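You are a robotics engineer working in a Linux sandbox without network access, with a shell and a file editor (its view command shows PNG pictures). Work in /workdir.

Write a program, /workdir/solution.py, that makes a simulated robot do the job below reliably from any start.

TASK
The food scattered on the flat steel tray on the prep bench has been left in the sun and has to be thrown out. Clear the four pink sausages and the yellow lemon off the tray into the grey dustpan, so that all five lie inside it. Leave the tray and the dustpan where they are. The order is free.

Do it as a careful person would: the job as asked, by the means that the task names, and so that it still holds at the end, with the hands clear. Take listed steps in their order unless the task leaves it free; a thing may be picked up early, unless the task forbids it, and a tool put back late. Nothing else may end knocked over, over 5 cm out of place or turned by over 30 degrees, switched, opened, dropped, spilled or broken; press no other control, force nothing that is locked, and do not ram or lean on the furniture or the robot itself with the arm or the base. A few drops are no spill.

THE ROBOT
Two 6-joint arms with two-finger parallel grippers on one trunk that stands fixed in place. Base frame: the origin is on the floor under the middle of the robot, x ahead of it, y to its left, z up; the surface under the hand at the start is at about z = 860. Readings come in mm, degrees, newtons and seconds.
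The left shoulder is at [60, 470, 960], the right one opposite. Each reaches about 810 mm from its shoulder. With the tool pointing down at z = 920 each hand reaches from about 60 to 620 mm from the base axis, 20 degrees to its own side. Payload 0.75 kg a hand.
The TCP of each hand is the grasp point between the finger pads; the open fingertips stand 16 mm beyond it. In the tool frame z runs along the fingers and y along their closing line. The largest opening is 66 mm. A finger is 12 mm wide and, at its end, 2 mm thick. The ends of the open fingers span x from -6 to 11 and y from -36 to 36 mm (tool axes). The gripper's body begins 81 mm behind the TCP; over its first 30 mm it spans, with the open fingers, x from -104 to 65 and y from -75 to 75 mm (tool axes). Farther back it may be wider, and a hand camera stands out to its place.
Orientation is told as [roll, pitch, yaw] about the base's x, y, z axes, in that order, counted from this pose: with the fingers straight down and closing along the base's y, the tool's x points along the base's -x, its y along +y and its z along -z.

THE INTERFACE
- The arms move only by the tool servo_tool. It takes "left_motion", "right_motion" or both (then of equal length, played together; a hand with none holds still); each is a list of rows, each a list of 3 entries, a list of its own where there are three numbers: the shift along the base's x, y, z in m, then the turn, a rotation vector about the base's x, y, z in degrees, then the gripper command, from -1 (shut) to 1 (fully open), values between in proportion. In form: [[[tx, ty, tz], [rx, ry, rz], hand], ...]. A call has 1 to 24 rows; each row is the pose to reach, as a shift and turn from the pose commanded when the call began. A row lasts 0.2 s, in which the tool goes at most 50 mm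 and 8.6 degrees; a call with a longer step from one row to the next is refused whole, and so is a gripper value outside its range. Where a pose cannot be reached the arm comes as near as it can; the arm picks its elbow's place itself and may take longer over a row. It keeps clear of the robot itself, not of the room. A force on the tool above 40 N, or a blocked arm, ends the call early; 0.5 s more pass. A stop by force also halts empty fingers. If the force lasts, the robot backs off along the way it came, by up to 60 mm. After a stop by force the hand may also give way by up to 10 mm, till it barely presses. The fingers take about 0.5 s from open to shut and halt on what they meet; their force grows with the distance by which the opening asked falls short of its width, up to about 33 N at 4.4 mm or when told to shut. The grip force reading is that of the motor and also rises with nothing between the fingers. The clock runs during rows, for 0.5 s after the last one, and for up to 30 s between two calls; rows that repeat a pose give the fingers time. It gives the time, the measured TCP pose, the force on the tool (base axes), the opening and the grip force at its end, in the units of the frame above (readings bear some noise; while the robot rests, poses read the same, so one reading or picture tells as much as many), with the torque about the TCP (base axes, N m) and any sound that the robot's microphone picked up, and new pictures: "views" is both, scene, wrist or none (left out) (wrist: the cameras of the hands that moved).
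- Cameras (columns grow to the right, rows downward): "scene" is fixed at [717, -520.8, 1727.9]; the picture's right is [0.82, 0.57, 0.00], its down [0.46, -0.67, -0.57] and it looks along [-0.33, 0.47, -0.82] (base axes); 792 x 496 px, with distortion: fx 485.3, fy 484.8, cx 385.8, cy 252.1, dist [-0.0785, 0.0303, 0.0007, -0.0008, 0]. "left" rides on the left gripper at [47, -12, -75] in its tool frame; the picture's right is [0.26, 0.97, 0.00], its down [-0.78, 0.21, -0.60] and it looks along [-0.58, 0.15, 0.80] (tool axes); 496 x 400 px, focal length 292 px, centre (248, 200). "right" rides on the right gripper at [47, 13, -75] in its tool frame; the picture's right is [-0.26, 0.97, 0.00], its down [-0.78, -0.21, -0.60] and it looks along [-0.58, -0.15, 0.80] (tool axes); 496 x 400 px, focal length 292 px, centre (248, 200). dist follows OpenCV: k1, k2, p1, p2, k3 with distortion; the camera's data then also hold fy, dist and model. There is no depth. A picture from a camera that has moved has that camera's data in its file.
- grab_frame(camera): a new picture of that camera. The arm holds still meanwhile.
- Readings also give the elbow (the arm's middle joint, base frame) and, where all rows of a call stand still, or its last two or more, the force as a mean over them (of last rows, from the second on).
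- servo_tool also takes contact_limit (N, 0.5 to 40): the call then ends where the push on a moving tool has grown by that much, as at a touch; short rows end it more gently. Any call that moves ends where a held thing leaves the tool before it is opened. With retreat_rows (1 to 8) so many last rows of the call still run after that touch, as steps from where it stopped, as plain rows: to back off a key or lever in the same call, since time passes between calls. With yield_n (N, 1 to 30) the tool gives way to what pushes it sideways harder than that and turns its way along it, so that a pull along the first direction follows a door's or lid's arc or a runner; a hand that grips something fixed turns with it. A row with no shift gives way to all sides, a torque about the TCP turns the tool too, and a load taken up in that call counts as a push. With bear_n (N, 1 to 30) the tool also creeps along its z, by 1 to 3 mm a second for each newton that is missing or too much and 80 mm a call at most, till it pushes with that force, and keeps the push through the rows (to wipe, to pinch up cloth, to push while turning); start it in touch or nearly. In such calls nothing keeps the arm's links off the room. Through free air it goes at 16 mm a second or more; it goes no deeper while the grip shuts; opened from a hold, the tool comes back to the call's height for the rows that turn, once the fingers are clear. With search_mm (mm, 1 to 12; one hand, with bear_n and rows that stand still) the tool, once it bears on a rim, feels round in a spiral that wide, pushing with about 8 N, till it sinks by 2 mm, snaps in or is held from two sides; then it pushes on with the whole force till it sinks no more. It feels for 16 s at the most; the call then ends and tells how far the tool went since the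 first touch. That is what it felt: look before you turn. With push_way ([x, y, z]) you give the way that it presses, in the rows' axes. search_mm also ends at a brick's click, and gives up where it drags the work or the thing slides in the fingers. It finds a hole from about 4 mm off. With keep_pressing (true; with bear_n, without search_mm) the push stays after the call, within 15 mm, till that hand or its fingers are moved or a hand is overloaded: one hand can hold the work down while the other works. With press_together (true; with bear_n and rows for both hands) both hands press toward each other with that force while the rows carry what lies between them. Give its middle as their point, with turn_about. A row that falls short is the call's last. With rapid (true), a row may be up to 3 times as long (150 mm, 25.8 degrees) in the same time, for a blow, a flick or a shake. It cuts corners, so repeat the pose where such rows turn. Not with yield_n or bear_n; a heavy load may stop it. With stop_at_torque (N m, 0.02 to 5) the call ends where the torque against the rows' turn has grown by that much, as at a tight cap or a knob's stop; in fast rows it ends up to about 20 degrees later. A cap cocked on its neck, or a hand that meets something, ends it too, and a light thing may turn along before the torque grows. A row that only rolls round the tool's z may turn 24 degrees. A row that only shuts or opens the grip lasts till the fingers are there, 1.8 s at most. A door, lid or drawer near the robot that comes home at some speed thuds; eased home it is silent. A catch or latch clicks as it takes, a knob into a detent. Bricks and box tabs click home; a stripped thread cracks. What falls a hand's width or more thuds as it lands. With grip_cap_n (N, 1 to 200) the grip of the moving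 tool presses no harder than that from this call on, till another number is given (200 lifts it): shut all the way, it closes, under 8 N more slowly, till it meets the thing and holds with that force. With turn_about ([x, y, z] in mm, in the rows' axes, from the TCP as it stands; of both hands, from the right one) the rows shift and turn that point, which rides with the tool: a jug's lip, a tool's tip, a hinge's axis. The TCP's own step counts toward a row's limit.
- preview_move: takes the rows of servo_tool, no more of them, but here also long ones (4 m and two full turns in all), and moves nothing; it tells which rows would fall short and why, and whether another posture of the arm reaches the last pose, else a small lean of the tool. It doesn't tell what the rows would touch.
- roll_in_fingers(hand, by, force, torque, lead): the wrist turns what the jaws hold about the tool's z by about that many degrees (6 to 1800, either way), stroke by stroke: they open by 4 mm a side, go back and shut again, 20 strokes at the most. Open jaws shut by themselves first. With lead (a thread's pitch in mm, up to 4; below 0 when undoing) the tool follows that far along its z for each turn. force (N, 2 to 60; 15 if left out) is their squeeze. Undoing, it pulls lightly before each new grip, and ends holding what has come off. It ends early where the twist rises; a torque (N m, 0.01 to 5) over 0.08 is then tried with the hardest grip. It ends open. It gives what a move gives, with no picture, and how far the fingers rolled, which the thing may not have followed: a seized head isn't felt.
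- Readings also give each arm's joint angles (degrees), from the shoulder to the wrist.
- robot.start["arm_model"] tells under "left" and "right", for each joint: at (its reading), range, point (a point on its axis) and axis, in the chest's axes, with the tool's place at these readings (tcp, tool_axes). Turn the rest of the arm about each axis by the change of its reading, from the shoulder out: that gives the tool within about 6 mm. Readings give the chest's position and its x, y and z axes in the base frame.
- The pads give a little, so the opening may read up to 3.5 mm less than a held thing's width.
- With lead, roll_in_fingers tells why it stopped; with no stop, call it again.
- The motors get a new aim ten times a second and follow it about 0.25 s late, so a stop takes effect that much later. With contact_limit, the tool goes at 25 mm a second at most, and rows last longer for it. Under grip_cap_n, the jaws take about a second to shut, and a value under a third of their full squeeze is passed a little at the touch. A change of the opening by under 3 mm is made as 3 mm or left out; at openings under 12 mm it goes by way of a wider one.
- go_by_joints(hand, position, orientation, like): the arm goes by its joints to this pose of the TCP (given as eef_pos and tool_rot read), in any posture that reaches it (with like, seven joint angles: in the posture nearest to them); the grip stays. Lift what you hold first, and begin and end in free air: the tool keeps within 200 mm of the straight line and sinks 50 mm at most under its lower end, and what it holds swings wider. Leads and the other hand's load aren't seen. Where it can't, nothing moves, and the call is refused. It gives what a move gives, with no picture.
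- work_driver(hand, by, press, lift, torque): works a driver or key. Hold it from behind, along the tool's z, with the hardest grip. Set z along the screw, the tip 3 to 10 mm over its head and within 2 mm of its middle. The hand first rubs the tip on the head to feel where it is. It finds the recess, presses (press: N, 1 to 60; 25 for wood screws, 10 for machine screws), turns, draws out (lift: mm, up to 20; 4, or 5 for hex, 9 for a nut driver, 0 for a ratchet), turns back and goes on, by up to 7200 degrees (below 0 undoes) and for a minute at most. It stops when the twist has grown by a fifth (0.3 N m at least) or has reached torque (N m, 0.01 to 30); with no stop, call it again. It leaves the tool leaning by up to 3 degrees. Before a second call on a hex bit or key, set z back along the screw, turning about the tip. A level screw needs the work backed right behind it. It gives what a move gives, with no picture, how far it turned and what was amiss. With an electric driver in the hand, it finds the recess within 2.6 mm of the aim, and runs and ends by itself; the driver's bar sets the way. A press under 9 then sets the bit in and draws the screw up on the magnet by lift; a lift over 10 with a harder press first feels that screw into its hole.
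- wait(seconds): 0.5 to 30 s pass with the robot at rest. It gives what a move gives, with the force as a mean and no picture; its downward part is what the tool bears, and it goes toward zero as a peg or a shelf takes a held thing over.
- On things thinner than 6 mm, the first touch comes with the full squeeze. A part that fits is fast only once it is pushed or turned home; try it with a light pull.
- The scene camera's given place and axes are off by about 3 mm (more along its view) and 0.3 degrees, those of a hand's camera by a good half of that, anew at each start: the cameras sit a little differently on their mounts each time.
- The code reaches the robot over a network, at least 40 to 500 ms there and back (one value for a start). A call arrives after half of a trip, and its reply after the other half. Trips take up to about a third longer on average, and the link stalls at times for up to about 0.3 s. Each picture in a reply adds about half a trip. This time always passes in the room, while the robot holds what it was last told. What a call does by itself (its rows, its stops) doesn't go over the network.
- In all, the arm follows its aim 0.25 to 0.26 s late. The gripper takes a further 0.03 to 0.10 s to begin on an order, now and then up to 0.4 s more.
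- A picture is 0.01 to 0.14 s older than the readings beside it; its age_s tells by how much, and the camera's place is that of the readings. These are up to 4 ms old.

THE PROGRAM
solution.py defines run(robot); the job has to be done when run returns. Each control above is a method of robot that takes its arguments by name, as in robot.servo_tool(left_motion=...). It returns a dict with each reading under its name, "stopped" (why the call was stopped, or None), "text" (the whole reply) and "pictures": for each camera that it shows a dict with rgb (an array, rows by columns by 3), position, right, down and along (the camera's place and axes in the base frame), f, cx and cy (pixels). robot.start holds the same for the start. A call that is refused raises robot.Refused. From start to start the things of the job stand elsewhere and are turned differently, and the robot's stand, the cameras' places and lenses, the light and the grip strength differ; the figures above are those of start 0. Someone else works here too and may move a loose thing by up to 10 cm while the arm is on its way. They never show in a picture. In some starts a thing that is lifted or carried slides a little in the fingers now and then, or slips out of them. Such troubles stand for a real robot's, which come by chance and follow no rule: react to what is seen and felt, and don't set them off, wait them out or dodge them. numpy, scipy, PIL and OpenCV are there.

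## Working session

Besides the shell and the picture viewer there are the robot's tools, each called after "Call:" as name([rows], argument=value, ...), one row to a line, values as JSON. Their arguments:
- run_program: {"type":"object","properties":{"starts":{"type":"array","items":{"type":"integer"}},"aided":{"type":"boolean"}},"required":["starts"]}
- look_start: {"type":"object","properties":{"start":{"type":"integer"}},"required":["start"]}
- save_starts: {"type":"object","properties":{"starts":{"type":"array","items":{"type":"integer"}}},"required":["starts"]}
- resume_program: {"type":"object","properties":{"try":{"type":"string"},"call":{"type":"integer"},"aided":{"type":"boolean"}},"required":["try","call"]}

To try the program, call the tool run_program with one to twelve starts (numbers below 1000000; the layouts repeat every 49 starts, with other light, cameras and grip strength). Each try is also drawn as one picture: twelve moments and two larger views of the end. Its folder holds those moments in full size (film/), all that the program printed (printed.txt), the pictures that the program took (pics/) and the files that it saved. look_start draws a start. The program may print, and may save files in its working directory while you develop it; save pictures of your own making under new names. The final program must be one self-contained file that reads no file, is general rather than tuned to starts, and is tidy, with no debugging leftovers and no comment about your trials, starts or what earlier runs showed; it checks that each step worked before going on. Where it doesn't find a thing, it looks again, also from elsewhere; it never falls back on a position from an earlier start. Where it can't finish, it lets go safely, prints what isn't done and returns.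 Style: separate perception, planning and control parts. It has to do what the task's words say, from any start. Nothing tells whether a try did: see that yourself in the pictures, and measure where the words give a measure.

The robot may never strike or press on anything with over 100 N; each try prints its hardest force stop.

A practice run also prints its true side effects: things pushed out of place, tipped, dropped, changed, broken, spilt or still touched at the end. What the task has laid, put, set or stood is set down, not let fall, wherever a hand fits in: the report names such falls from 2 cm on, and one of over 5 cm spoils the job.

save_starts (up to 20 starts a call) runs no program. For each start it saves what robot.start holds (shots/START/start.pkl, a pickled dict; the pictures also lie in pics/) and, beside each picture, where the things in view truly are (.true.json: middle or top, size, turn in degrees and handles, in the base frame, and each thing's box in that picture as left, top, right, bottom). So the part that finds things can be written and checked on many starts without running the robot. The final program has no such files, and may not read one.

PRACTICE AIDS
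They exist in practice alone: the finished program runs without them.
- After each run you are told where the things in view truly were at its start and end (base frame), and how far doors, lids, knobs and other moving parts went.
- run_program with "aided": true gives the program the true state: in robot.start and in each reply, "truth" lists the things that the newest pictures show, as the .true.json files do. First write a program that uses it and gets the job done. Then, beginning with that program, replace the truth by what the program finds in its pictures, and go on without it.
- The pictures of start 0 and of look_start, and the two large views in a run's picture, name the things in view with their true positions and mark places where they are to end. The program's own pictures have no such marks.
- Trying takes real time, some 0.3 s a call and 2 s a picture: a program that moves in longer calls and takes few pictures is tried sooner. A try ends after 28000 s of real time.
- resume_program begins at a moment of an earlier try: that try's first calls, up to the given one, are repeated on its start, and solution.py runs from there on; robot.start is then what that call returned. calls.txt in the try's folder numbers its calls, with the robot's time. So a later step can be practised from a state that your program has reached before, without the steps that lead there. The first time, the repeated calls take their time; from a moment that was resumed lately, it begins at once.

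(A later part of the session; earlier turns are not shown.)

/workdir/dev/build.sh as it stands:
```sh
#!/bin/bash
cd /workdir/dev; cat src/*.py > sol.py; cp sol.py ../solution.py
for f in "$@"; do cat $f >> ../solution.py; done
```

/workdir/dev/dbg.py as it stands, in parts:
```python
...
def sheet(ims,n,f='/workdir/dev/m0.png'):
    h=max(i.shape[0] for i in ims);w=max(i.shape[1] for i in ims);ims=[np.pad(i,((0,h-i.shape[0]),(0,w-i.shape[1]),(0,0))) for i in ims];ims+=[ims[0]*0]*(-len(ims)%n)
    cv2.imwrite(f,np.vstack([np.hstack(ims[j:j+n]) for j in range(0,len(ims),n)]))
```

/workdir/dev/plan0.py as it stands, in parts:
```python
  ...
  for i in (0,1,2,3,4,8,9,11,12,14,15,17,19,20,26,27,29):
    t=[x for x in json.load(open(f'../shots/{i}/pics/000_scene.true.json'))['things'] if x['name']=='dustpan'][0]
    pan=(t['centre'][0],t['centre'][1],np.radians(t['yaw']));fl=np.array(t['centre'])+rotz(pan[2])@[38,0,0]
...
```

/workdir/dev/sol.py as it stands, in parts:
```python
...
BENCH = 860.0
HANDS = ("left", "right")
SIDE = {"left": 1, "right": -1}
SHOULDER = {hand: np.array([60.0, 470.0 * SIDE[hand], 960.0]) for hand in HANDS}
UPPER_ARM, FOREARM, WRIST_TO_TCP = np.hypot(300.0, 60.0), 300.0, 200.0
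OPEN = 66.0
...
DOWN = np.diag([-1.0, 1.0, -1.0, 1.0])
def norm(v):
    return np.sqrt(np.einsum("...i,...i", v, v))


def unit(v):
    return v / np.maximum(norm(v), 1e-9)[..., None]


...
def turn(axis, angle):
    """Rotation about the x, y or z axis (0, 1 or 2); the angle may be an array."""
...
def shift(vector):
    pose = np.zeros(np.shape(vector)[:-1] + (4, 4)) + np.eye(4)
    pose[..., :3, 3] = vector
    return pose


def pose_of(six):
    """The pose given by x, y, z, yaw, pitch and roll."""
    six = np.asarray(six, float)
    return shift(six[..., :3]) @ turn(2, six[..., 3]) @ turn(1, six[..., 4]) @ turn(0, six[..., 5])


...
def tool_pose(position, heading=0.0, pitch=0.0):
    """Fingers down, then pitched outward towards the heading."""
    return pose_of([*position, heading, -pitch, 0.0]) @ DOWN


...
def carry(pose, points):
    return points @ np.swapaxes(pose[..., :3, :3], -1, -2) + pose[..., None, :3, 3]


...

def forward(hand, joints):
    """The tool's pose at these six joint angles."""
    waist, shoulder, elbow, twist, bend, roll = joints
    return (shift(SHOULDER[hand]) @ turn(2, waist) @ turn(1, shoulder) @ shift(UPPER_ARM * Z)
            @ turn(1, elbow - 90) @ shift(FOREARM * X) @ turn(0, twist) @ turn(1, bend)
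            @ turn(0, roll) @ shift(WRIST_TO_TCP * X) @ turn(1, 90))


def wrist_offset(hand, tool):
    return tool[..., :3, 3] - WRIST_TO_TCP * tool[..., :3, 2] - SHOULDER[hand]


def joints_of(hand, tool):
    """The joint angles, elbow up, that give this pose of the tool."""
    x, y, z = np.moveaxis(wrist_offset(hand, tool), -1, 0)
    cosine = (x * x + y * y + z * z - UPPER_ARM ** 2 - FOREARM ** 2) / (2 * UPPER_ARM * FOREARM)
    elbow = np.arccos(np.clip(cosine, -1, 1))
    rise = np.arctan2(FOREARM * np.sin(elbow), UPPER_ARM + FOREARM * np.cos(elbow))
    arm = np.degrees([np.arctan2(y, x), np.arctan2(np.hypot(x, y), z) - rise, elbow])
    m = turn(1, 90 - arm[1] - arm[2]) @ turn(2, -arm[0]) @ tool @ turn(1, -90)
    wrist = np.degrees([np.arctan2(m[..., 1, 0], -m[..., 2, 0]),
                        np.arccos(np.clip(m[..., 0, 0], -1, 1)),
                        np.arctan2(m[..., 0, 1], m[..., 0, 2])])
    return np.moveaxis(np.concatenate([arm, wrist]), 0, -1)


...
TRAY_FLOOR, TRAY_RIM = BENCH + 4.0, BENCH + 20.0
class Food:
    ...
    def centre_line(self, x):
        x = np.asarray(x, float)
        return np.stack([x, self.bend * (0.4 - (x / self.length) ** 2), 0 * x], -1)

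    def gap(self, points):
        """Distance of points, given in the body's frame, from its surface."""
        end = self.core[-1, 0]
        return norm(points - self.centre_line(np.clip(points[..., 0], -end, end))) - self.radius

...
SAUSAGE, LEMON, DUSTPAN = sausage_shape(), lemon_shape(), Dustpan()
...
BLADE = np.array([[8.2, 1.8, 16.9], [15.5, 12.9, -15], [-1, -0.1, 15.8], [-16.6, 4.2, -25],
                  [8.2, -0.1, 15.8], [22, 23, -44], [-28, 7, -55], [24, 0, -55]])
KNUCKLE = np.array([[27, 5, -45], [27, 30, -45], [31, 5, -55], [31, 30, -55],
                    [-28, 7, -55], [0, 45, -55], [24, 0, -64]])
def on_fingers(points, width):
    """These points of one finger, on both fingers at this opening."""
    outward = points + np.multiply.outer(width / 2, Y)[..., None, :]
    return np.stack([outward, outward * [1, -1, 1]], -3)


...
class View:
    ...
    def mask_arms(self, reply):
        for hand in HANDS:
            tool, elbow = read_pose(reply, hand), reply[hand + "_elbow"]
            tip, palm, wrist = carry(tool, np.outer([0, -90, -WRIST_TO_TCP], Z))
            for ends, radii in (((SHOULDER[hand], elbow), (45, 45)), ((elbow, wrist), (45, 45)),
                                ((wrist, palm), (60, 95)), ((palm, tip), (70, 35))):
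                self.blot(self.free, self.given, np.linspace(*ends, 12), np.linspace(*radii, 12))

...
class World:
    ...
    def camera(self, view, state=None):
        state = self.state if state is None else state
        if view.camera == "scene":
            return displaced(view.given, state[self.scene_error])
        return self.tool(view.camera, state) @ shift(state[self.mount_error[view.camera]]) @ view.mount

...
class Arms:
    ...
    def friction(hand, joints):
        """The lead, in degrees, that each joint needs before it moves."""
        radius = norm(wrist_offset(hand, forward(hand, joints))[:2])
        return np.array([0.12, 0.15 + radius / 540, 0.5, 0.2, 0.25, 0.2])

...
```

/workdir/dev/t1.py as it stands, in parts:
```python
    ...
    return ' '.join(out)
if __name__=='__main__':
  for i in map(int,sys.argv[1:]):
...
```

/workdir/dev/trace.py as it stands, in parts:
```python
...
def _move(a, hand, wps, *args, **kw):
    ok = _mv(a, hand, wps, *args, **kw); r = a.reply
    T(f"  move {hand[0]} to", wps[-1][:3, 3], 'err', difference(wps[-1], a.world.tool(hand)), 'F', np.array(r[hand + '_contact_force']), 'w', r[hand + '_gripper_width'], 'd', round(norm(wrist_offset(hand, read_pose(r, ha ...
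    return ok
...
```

```bash
cd /workdir/dev; cp -r src src_v1; python - <<'EOF'
import re
p='src/10_geometry.py'; s=open(p).read()
s=s.replace('''SHOULDER = {hand: np.array([60.0, 470.0 * SIDE[hand], 960.0]) for hand in HANDS}
''','''OTHER = {"left": "right", "right": "left"}
''')
s=s.replace('''def forward(hand, joints):''','''def shoulder_at(side):
    return np.multiply.outer(side, 470 * Y) + [60, 0, 960]


def forward(hand, joints):''')
s=s.replace("shift(SHOULDER[hand])","shift(shoulder_at(SIDE[hand]))")
s=s.replace('''def wrist_offset(hand, tool):
    return tool[..., :3, 3] - WRIST_TO_TCP * tool[..., :3, 2] - SHOULDER[hand]''','''def wrist_offset(side, tool):
    return tool[..., :3, 3] - WRIST_TO_TCP * tool[..., :3, 2] - shoulder_at(side)''')
s=s.replace("np.moveaxis(wrist_offset(hand, tool), -1, 0)","np.moveaxis(wrist_offset(SIDE[hand], tool), -1, 0)")
open(p,'w').write(s)
p='src/30_perception.py'; s=open(p).read()
s=s.replace('''            for ends, radii in (((SHOULDER[hand], elbow), (45, 45)), ((elbow, wrist), (45, 45)),''','''            shoulder = shoulder_at(SIDE[hand])
            for ends, radii in (((shoulder, elbow), (45, 45)), ((elbow, wrist), (45, 45)),''')
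open(p,'w').write(s)
p='src/50_control.py'; s=open(p).read()
s=s.replace("wrist_offset(hand, forward","wrist_offset(SIDE[hand], forward")
s=s.replace("[0.12, 0.15 + radius / 540, 0.5, 0.2, 0.25, 0.2]","[0.12, 0.4 + radius / 530, 0.15, 0.15, 0.2, 0.1]")
open(p,'w').write(s)
p='trace.py'; s=open(p).read()
s=s.replace("wrist_offset(hand, read","wrist_offset(SIDE[hand], read")
open(p,'w').write(s)
EOF
cat > src/40_planning.py <<'EOF'
# ================================================================ planning

REACH = 578.0
GRIP_POINT = {SAUSAGE: np.array([4.0, 0.0, 9.5]), LEMON: np.array([4.0, 0.0, 4.0])}
ENTRY_WIDTH = {SAUSAGE: 42.0, LEMON: OPEN}
RELEASE_WIDTH = {SAUSAGE: 31.0, LEMON: OPEN}

# A move is ten numbers. The grip: how far behind the middle, the tool's pitch, and its roll about
# the thing. The place in the dustpan: x, y, height above rest, heading, tilt and roll. Last, the
# side of the hand.
GRIP, PLACE, WHICH = slice(0, 3), slice(3, 9), 9
LOWEST = {SAUSAGE: np.array([0, 0, -14, -30, -110, 2, -360, -8, -30, -1]),
          LEMON: np.array([0, 0, -30, -30, -110, 1, -360, -15, -45, -1])}
HIGHEST = {SAUSAGE: np.array([28, 45, 14, 115, 110, 14, 360, 8, 30, 1]),
           LEMON: np.array([0, 48, 30, 105, 110, 6, 360, 15, 45, 1])}
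DISLIKE = np.array([0.03, 0.015, 0.05, 0, 0, 0.1, 0, 0.1, 0.02, 0])

Load = namedtuple("Load", "shape flip pose grip")
Item = namedtuple("Item", "shape pose")

FINGER_HULL = np.vstack([np.linspace(BLADE[0], KNUCKLE[0], 7), np.linspace(BLADE[0], BLADE[5], 7)[1:],
                         np.linspace(BLADE[2], BLADE[6], 4), KNUCKLE[1:4]])
LEFT_BODY_HULL = np.vstack([np.linspace((33, -75, -81), (33, 75, -81), 13),
                            np.linspace((-33, -75, -81), (-33, 75, -81), 5), (-104, 0, -81),
                            [(x, y, z) for y in (-2, -13, -25)
                             for x, z in ((54, -68), (65, -81), (58, -96), (45, -84))]])


def hull(side, tool, width):
    """Points on the two fingers, and on the gripper's body and camera."""
    mirror = np.multiply.outer(side, Y)[..., None, :] + [1, 0, 1]
    return carry(tool, on_fingers(FINGER_HULL, width).reshape(-1, 3)), carry(tool, LEFT_BODY_HULL * mirror)


def grip_pose(shape, flip, grip):
    """The tool's pose in the frame of the thing that it holds."""
    behind, pitch, roll = np.moveaxis(grip, -1, 0)
    x = -behind * np.cos(np.radians(flip))
    slope = np.degrees(np.arctan(-2 * shape.bend * x / shape.length ** 2))
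    return (shift(shape.centre_line(x)) @ turn(2, flip + slope) @ turn(0, roll) @ turn(1, -pitch)
            @ DOWN @ shift(-GRIP_POINT[shape]))


def place_pose(shape, flip, place):
    """The thing's pose in the dustpan's frame at the moment of release."""
    six = place * [1, 1, 1, 1, -1, 1] + [0, 0, DUSTPAN.FLOOR + shape.radius, 0, 0, 0]
    return pose_of(six) @ turn(2, flip)


def lack(value, wanted, scale):
    return np.maximum(wanted - value, 0) / scale


def local(pose, points):
    return (points - pose[..., None, :3, 3]) @ pose[..., :3, :3]


def tool_faults(side, tool, width, pan, others):
    """Measures, zero when all is well, of overreach and of nearness to the dustpan and the food."""
    fingers, body = hull(side, tool, width)
    faults = [lack(REACH, norm(wrist_offset(side, tool)), 4),
              lack(body[..., 2].min(-1), TRAY_RIM + 6, 2)]
    for points, room in ((fingers, 4), (body, 7)):
        faults += [lack(gap.min(-1), room + 3, 2.5) for gap in DUSTPAN.gaps(local(pan, points))]
        faults += [lack(shape.gap(local(pose, points)).min(-1), room, 2.5) for shape, pose in others]
    return faults


def crowding(shape, pose, others, room):
    """The same for the nearness of a thing to the others, seen from above."""
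    core, faults = carry(pose, shape.core), []
    for other, at in others:
        gaps = other.gap(local(at, core * [1, 1, 0] + at[..., None, :3, 3] * Z)) - shape.radius
        faults += [lack(gaps[..., part].min(-1), room, 3) for part in (slice(0, 3), slice(3, 7))]
    return faults


def load_faults(shape, pose, pan):
    """The same for the place of a thing that is to be released in the dustpan."""
    core = local(pan, carry(pose, shape.core))
    faults = [lack(gap.min(-1) - shape.radius, 6, 2.5) for gap in DUSTPAN.gaps(core * [1, 1, 0])]
    return faults + [lack(DUSTPAN.LIP - core[..., 0].max(-1), shape.radius + 4, 3),
                     lack(DUSTPAN.HALF - np.abs(core[..., 1]).max(-1), shape.radius, 1),
                     lack(core[..., 2].min(-1), DUSTPAN.FLOOR + shape.radius, 2)]


def minimise(faults, guesses, lowest, highest, rounds=30):
    """Damped least squares from many guesses at once; returns the best's cost and numbers."""
    numbers = np.clip(guesses, lowest, highest).astype(float)
    damping, eye = np.full(len(numbers), 0.02), np.eye(numbers.shape[1])
    for done in range(rounds):
        values = faults(numbers[:, None] + 0.2 * np.vstack([0 * eye[0], eye]))
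        now, slopes = values[:, 0], (values[:, 1:] - values[:, :1]) / 0.2
        pull = -np.einsum("sdf,sf->sd", slopes, now)
        loose = ~((numbers <= lowest) & (pull < 0) | (numbers >= highest) & (pull > 0))
        slopes, pull = slopes * loose[..., None], pull * loose
        dampings = damping[:, None] * [0.2, 1, 5, 25, 1e9]
        matrices = (slopes @ slopes.transpose(0, 2, 1))[:, None] + dampings[..., None, None] * eye
        steps = np.linalg.solve(matrices, pull[:, None, :, None])[..., 0]
        trials = np.clip(numbers[:, None] + np.clip(steps, -25, 25), lowest, highest)
        costs = norm(faults(trials)) ** 2
        keep = np.argsort(costs.min(1))[:max(3, len(guesses) // 2 ** (done // 5))]
        choice = costs.argmin(1)[keep]
        numbers, damping = trials[keep, choice], np.clip(dampings[keep, choice], 1e-3, 2)
    return costs.min(), numbers[0]


def stacked(faults):
    return np.stack(np.broadcast_arrays(*faults), -1)


class Packing:
    """The cost of putting some loads into the dustpan, one after the other.

    A load's pose, if given, is where it is to be picked up; its grip, if given, is already taken.
    """

    def __init__(self, pan, loads, inside, outside=()):
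        self.pan, self.loads, self.inside, self.outside = pan, loads, inside, outside

    def faults(self, numbers):
        faults, others = [], list(self.inside)
        for load, move in zip(self.loads, np.split(numbers, len(self.loads), -1)):
            shape, side = load.shape, np.sign(move[..., WHICH])
            grip = grip_pose(shape, load.flip, move[..., GRIP]) if load.grip is None else load.grip
            pose = self.pan @ place_pose(shape, load.flip, move[..., PLACE])
            faults += tool_faults(side, pose @ grip, RELEASE_WIDTH[shape], self.pan, others)
            faults += load_faults(shape, pose, self.pan) + crowding(shape, pose, others, 6)
            faults += list(np.moveaxis(move * DISLIKE, -1, 0)[DISLIKE > 0])
            if load.pose is not None:
                faults += tool_faults(side, load.pose @ grip, ENTRY_WIDTH[shape], self.pan,
                                      [*self.inside, *self.outside])
            others.append(Item(shape, pose))
        return stacked(faults)

    def guess(self, random, first_side=None):
        """Loads at random places, the far ones first, each roughly pointing away from its arm."""
        shoulders = {side: local(self.pan, shoulder_at([side]))[0, :2] for side in (-1, 1)}
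        spots = random.uniform([-15, -80], [105, 80], (len(self.loads), 2))
        spans = {side: norm(spots - shoulder) for side, shoulder in shoulders.items()}
        sides = np.sign(spans[-1] - spans[1] + random.normal(0, 60) + random.normal(0, 30, len(spots)))
        far = np.where(sides > 0, spans[1], spans[-1]) + random.normal(0, 50, len(spots))
        swing, moves = random.uniform(-50, 50), []
        for index in np.argsort(-far):
            side = sides[index] if moves or first_side is None else first_side
            x, y = spots[index] - shoulders[side]
            moves += [[15, 35, 0, *spots[index], 6, np.degrees(np.arctan2(y, x)) + swing, 0, 0, side]]
        return np.array(moves)

    def solve(self, guesses):
        lowest, highest = (np.concatenate([table[load.shape] for load in self.loads])
                           for table in (LOWEST, HIGHEST))
        cost, numbers = minimise(self.faults, np.reshape(guesses, (len(guesses), -1)), lowest, highest)
        return cost, numbers.reshape(len(self.loads), -1)


def within_reach(hand, tool):
    """The same pose, drawn back towards the shoulder if it is too far."""
    x, y, z = offset = wrist_offset(SIDE[hand], tool)
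    excess = np.hypot(x, y) - np.sqrt(max((REACH + 8) ** 2 - z * z, 0))
    return shift(-max(excess, 0) * unit(offset * [1, 1, 0])) @ tool


def lookout(hand, spot, height=190.0, swing=0.0):
    """A pose, as upright as the reach allows, from which the hand's camera sees this spot."""
    x, y = spot[:2] - shoulder_at(SIDE[hand])[:2]
    heading = 0.8 * np.degrees(np.arctan2(y, x)) + swing
    for pitch in range(0, 41, 5):
        tool = tool_pose([*spot[:2], BENCH], heading, pitch)
        sight = unit(tool[:3, :3] @ [-0.33, 0.1 * SIDE[hand], 1])
        tool = shift(sight * (height - 2 * pitch) / sight[2]) @ tool @ shift(14 * -X)
        if norm(wrist_offset(SIDE[hand], tool)) < REACH:
            break
    return within_reach(hand, tool)


EOF
./build.sh
cat > t5.py <<'EOF'
from sol import *; import json,sys,time,pickle
np.set_printoptions(precision=0,suppress=True,linewidth=200)
def layout(i):
    T=json.load(open(f'../shots/{i}/pics/000_scene.true.json'))['things'];t=[x for x in T if x['name']=='dustpan'][0]
    pan=pose_of([*t['centre'][:2],BENCH,t['yaw'],0,0]);fl=carry(pan,np.array([[38,0,0.]]))[0]
    ds={h:norm((fl-shoulder_at(SIDE[h]))[:2]) for h in HANDS};h=min(ds,key=ds.get)
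    return pan,h,ds,'A' if (t['yaw']>0)==(h=='right') else 'B',T
def drawplan(pk,moves,label):
    im=np.full((330,330,3),255,np.uint8);c=pk.pan[:2,3]+[-40,0]
    def px(P): return [(int(165-(p[1]-c[1])*0.8),int(165-(p[0]-c[0])*0.8)) for p in P]
    D=DUSTPAN
    for a,b in(((D.BACK,-D.HALF),(D.BACK,D.HALF)),((D.BACK,-D.HALF),(160,-D.HALF)),((D.BACK,D.HALF),(160,D.HALF)),((126,-D.HALF),(126,D.HALF)),((D.BACK,0),(-172,0))): cv2.line(im,*px(carry(pk.pan,np.array([[*a,0],[*b,0.]]))),(90,90,90),2)
    for k,(l,m) in enumerate(zip(pk.loads,moves)):
        P=pk.pan@place_pose(l.shape,l.flip,m[PLACE]);T=P@grip_pose(l.shape,l.flip,m[GRIP])
        for q,r in zip(px(carry(P,l.shape.spine)),l.shape.inner): cv2.circle(im,q,max(1,int(r*0.8)),(170,170,255) if l.shape is SAUSAGE else (0,220,240),-1)
        cv2.line(im,*px(carry(T,np.array([[0,0,9.],[0,0,-81]]))),(0,0,0) if m[9]<0 else (0,160,0),1);cv2.circle(im,px(carry(T,np.array([[65,-m[9]*13,-81.]])))[0],4,(255,0,0),1);cv2.putText(im,str(k),px([P[:3,3]])[0],0,0.5,(0,0,0))
    cv2.putText(im,label,(5,15),0,0.5,(0,0,0));return im
if __name__=='__main__':
  rng=np.random.default_rng(0);ims=[]
  for i in map(int,sys.argv[2:]):
    pan,h,ds,case,T=layout(i);res=[];t0=time.time()
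    for k in (0,4,4):
        loads=[Load(SAUSAGE,0,None,None)]*4;loads.insert(k,Load(LEMON,0,None,None));pk=Packing(pan,loads,[])
        res.append((*pk.solve([pk.guess(rng) for _ in range(64)]),pk))
    c,m,pk=min(res[1:],key=lambda r:r[0]);print(i,h,case,round(ds[h]),round(max(ds.values())),[round(float(r[0]),1) for r in res],'side',m[:,9],'s',m[:,0],'pitch',m[:,1],'lift',m[:,5],round(time.time()-t0),flush=True)
    ims.append(drawplan(pk,m,f'{i} {h} {c:.1f}'))
  pickle.dump(ims,open(sys.argv[1],'wb'))
EOF
export OMP_NUM_THREADS=1 OPENBLAS_NUM_THREADS=1; (python t5.py a.pk 0 1 3 4 5 7 13 14 2 12 > a.txt &  python t5.py b.pk 15 18 19 20 24 25 26 29 17 8 > b.txt; wait); cat a.txt b.txt; python -c "
import pickle;from dbg import sheet;sheet(pickle.load(open('a.pk','rb'))+pickle.load(open('b.pk','rb')),5)"
```

```text
0 right A 727 756 [17.4, 9.7, 8.0] side [1. 1. 1. 1. 1.] s [28. 28. 21. 13.  0.] pitch [45. 45. 44. 33. 44.] lift [7. 6. 2. 2. 2.] 13
1 right A 739 830 [49.2, 34.1, 53.3] side [-1.  1. -1. -1. -1.] s [17. 28. 13. 28.  0.] pitch [45. 45. 38. 45. 32.] lift [12. 13.  2. 14.  5.] 13
3 right A 728 767 [29.8, 16.4, 11.7] side [ 1. -1. -1.  1. -1.] s [ 7.  4.  6. 28.  0.] pitch [45. 45. 33. 45. 41.] lift [ 2. 14.  5.  7.  3.] 14
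4 right A 745 771 [37.7, 30.0, 23.3] side [1. 1. 1. 1. 1.] s [28.  9. 15. 28.  0.] pitch [45. 41. 38. 45. 36.] lift [14. 14.  2.  4.  4.] 14
5 left A 717 807 [18.1, 9.2, 13.4] side [1. 1. 1. 1. 1.] s [28. 28. 13. 21.  0.] pitch [45. 45. 39. 29. 30.] lift [13.  8.  3.  3.  4.] 13
7 left A 744 814 [99.0, 72.8, 55.1] side [1. 1. 1. 1. 1.] s [28. 28. 25. 21.  0.] pitch [45. 45. 43. 44. 48.] lift [12. 14.  2.  8.  6.] 13
13 left A 734 756 [14.6, 15.0, 13.5] side [-1. -1. -1. -1. -1.] s [28. 16. 17.  9.  0.] pitch [45. 31. 43. 35. 42.] lift [14.  8.  2.  2.  6.] 12
14 right A 737 786 [21.1, 35.3, 18.1] side [-1. -1. -1. -1. -1.] s [28. 21.  8. 19.  0.] pitch [45. 45. 45. 33. 31.] lift [12.  6. 14.  2.  6.] 12
2 right B 737 812 [5.9, 4.6, 3.7] side [-1. -1. -1. -1. -1.] s [28. 12. 11. 10.  0.] pitch [45. 45. 36. 33. 28.] lift [3. 2. 2. 2. 1.] 11
12 right B 746 797 [7.2, 4.8, 4.2] side [-1. -1. -1. -1. -1.] s [28. 18. 12. 18.  0.] pitch [45. 45. 38. 44. 30.] lift [2. 2. 2. 2. 1.] 13
15 right A 745 870 [48.2, 32.8, 58.5] side [-1. -1. -1. -1. -1.] s [28. 15. 28. 24.  0.] pitch [45. 38. 45. 45. 33.] lift [12.  2. 14. 12.  6.] 13
18 left A 725 766 [9.3, 25.4, 14.6] side [ 1. -1. -1. -1. -1.] s [25. 24. 12. 20.  0.] pitch [40. 45. 38. 40. 48.] lift [4. 2. 2. 6. 6.] 13
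19 right A 737 820 [44.8, 57.6, 36.0] side [ 1. -1.  1. -1. -1.] s [28. 28. 26. 11.  0.] pitch [45. 45. 42. 43. 38.] lift [ 7. 14.  2.  9.  6.] 13
20 left A 721 848 [18.2, 16.5, 22.4] side [1. 1. 1. 1. 1.] s [28. 28. 28.  0.  0.] pitch [45. 45. 45. 26. 44.] lift [14. 14.  5.  2.  1.] 13
24 left A 739 767 [33.2, 23.7, 10.3] side [-1. -1. -1. -1. -1.] s [28. 28. 25. 28.  0.] pitch [45. 45. 44. 45. 35.] lift [11.  7.  5.  4.  1.] 13
25 left A 726 797 [20.0, 15.6, 14.6] side [1. 1. 1. 1. 1.] s [28. 24. 28. 10.  0.] pitch [45. 36. 45. 42. 33.] lift [14.  9.  9.  4.  6.] 13
26 right A 692 828 [3.4, 3.4, 3.5] side [-1. -1. -1. -1. -1.] s [14.  8. 24. 14.  0.] pitch [44. 30. 44. 41. 26.] lift [2. 2. 2. 4. 1.] 12
29 right A 714 771 [10.9, 12.1, 10.5] side [-1. -1. -1. -1. -1.] s [28. 17.  3. 19.  0.] pitch [45. 43. 45. 32. 29.] lift [ 4.  3. 14.  2.  6.] 12
17 left B 745 764 [4.4, 5.3, 6.2] side [1. 1. 1. 1. 1.] s [24. 10. 13. 28.  0.] pitch [45. 40. 45. 45. 32.] lift [3. 2. 2. 4. 1.] 11
8 right B 691 851 [1.9, 1.7, 2.1] side [-1. -1. -1. -1. -1.] s [ 8. 13. 10.  3.  0.] pitch [45. 30. 24. 23. 24.] lift [2. 2. 2. 2. 1.] 13
```

View /workdir/dev/m0.png

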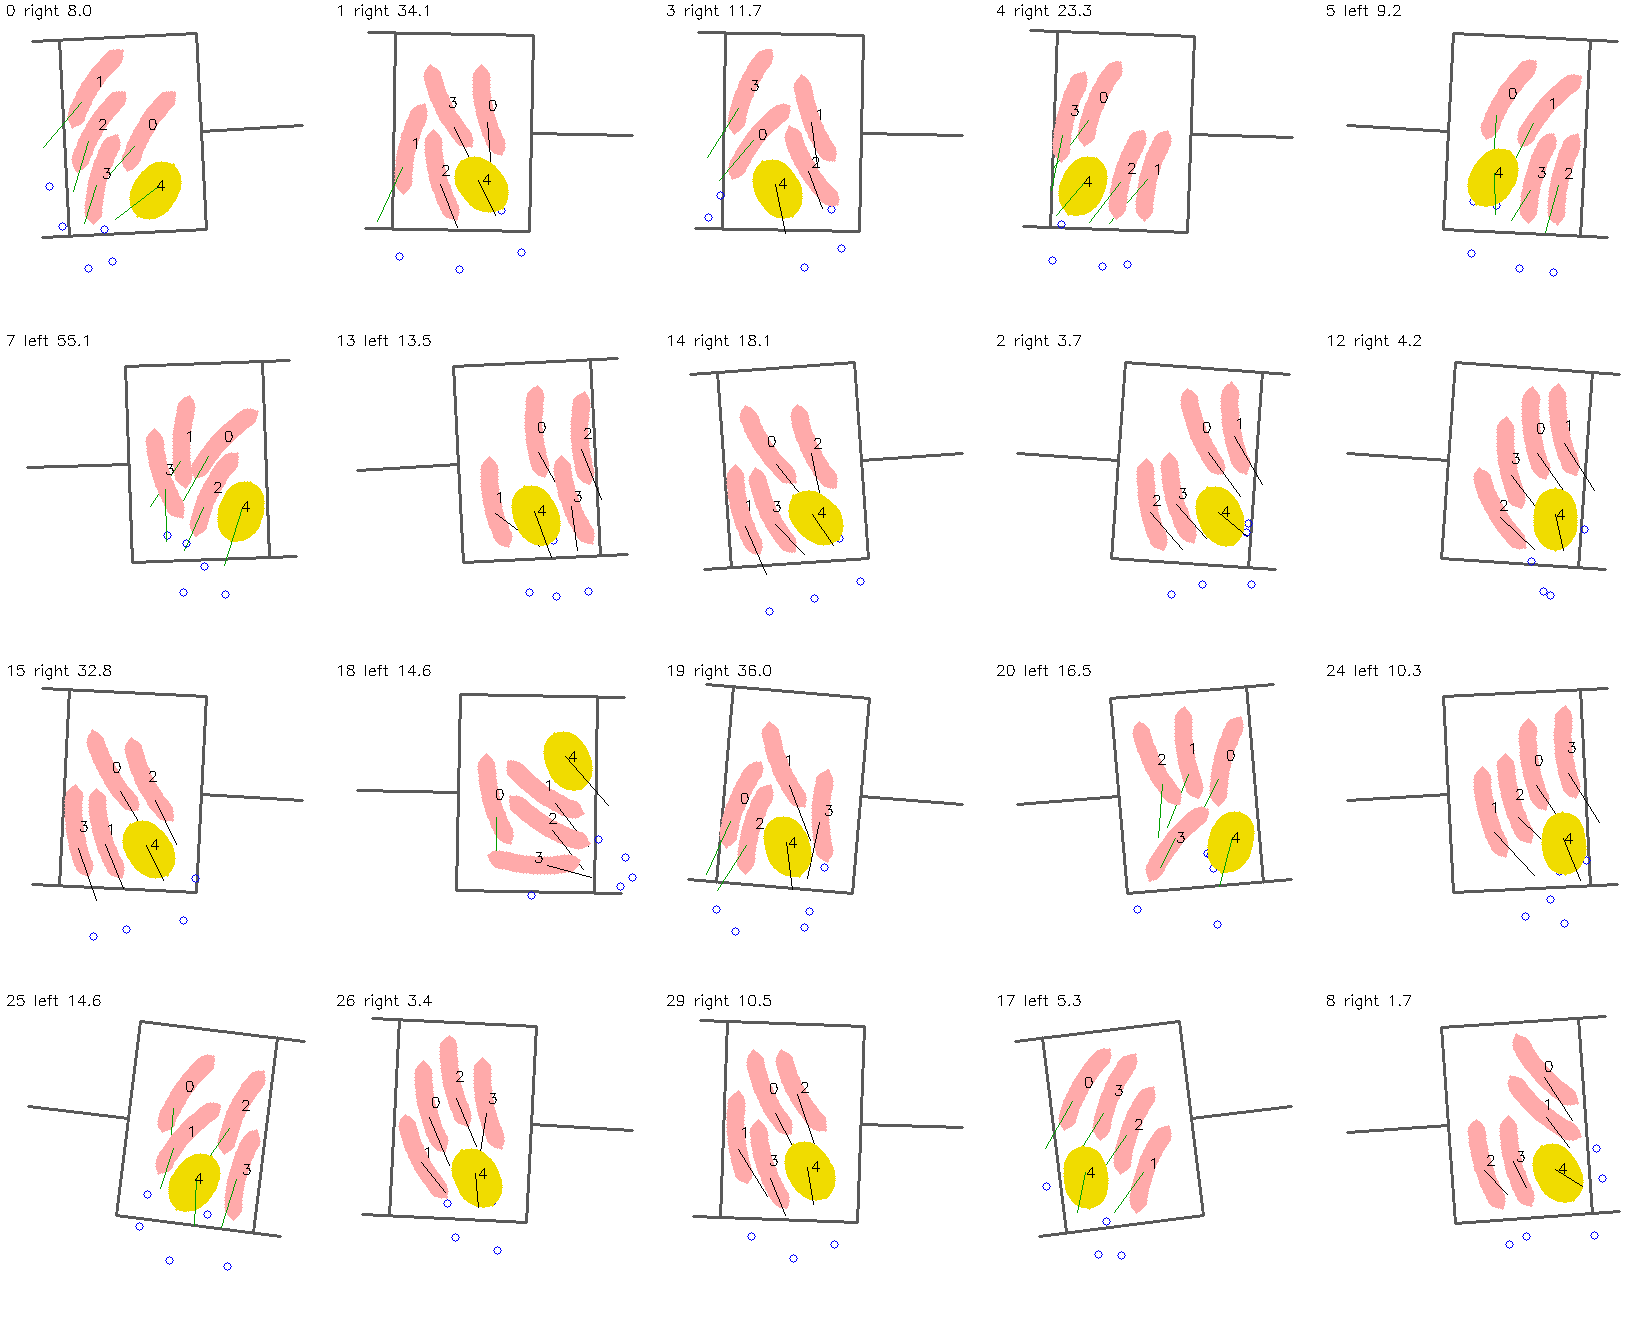

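```bash
cd /workdir/dev; cat > t7.py <<'EOF'
from t5 import *
def mutate(pk,best,rng):
    m=best.copy();n=len(m);k=rng.integers(n)
    m[k]=pk.guess(rng)[rng.integers(n)]
    j=rng.integers(n)
    if pk.loads[j].shape is pk.loads[k].shape and rng.random()<0.5: m[[j,k]]=m[[k,j]]
    return m
if __name__=='__main__':
  rng=np.random.default_rng(0);ims=[]
  for i in map(int,sys.argv[2:]):
    pan,h,ds,case,T=layout(i);t0=time.time();out=[]
    for rep in range(2):
        loads=[Load(SAUSAGE,0,None,None)]*4+[Load(LEMON,0,None,None)];pk=Packing(pan,loads,[])
        c,m=pk.solve([pk.guess(rng) for _ in range(64)]);cs=[c]
        for g in range(4):
            c,m=pk.solve([m]+[mutate(pk,m,rng) for _ in range(31)]);cs.append(c)
        out.append(np.array(cs))
    print(i,*out,'side',m[:,9],'s',m[:,0],'pitch',m[:,1],'lift',m[:,5],round(time.time()-t0),flush=True)
    F=pk.faults(m.ravel());print('    top',np.round(np.sort(F)[::-1][:8]*10))
    ims.append(drawplan(pk,m,f'{i} {h} {c:.1f}'))
  pickle.dump(ims,open(sys.argv[1],'wb'))
EOF
export OMP_NUM_THREADS=1 OPENBLAS_NUM_THREADS=1; (python t7.py a.pk 1 4 7 13 14 > a.txt &  python t7.py b.pk 15 18 19 20 25 > b.txt; wait); cat a.txt b.txt
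```

```text
1 [33. 26. 26. 25. 23.] [37. 31. 30. 30. 29.] side [-1. -1. -1. -1. -1.] s [25. 27. 28. 28.  0.] pitch [42. 45. 45. 45. 33.] lift [ 2. 14. 14. 14.  4.] 27
    top [19. 17. 14. 14. 14. 14. 13. 11.]
4 [17. 16. 13. 13. 13.] [33. 18. 17. 16. 16.] side [1. 1. 1. 1. 1.] s [28. 28. 28. 12.  0.] pitch [45. 45. 45. 32. 48.] lift [ 5. 10.  4.  2.  3.] 27
    top [13. 11. 10. 10. 10.  9.  8.  8.]
7 [70. 51. 34. 34. 34.] [44. 44. 44. 44. 41.] side [ 1.  1.  1. -1.  1.] s [26. 12. 28. 17.  0.] pitch [45. 43. 45. 45. 33.] lift [13. 10. 14.  3.  6.] 26
    top [26. 24. 18. 18. 18. 14. 13. 11.]
13 [9. 5. 5. 5. 5.] [10.  6.  5.  5.  5.] side [-1. -1. -1. -1. -1.] s [18. 28. 12. 19.  0.] pitch [45. 45. 43. 43. 32.] lift [2. 5. 2. 2. 1.] 28
    top [8. 7. 7. 7. 7. 6. 5. 5.]
14 [23. 23. 19. 16. 16.] [28. 16. 15. 15. 13.] side [ 1.  1. -1.  1. -1.] s [28. 24. 15. 23.  0.] pitch [45. 40. 45. 36. 30.] lift [ 7.  5. 13.  2.  6.] 29
    top [13. 10. 10.  8.  8.  8.  7.  7.]
15 [56. 45. 45. 45. 41.] [45. 43. 26. 25. 25.] side [-1. -1. -1. -1. -1.] s [28. 28. 13. 28.  0.] pitch [45. 45. 40. 45. 32.] lift [12. 14.  3. 12.  6.] 26
    top [20. 14. 12. 12. 12. 12. 11.  9.]
18 [9. 9. 9. 8. 7.] [15. 15.  9.  7.  7.] side [ 1. -1. -1. -1.  1.] s [25. 28. 11.  8.  0.] pitch [45. 45. 36. 37. 28.] lift [9. 3. 2. 7. 5.] 27
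    top [9. 8. 8. 7. 7. 7. 6. 6.]
19 [46. 22. 21. 20. 20.] [43. 41. 37. 37. 37.] side [-1. -1. -1. -1. -1.] s [28. 28. 13. 28.  0.] pitch [45. 45. 45. 44. 34.] lift [14. 14.  5. 14.  5.] 26
    top [19. 17. 16. 15. 15. 14. 14. 14.]
20 [10. 10. 10. 10. 10.] [18. 13. 13. 12. 12.] side [1. 1. 1. 1. 1.] s [27. 28. 13. 10.  0.] pitch [45. 45. 43. 35. 45.] lift [10.  6.  3.  7.  6.] 28
    top [10.  8.  8.  8.  7.  7.  7.  7.]
25 [9. 8. 8. 7. 7.] [11. 10.  9.  8.  7.] side [ 1.  1. -1.  1.  1.] s [25. 21. 16.  4.  0.] pitch [45. 45. 43. 35. 33.] lift [ 9. 10.  2.  3.  1.] 29
    top [10.  9.  7.  7.  7.  7.  6.  5.]
```

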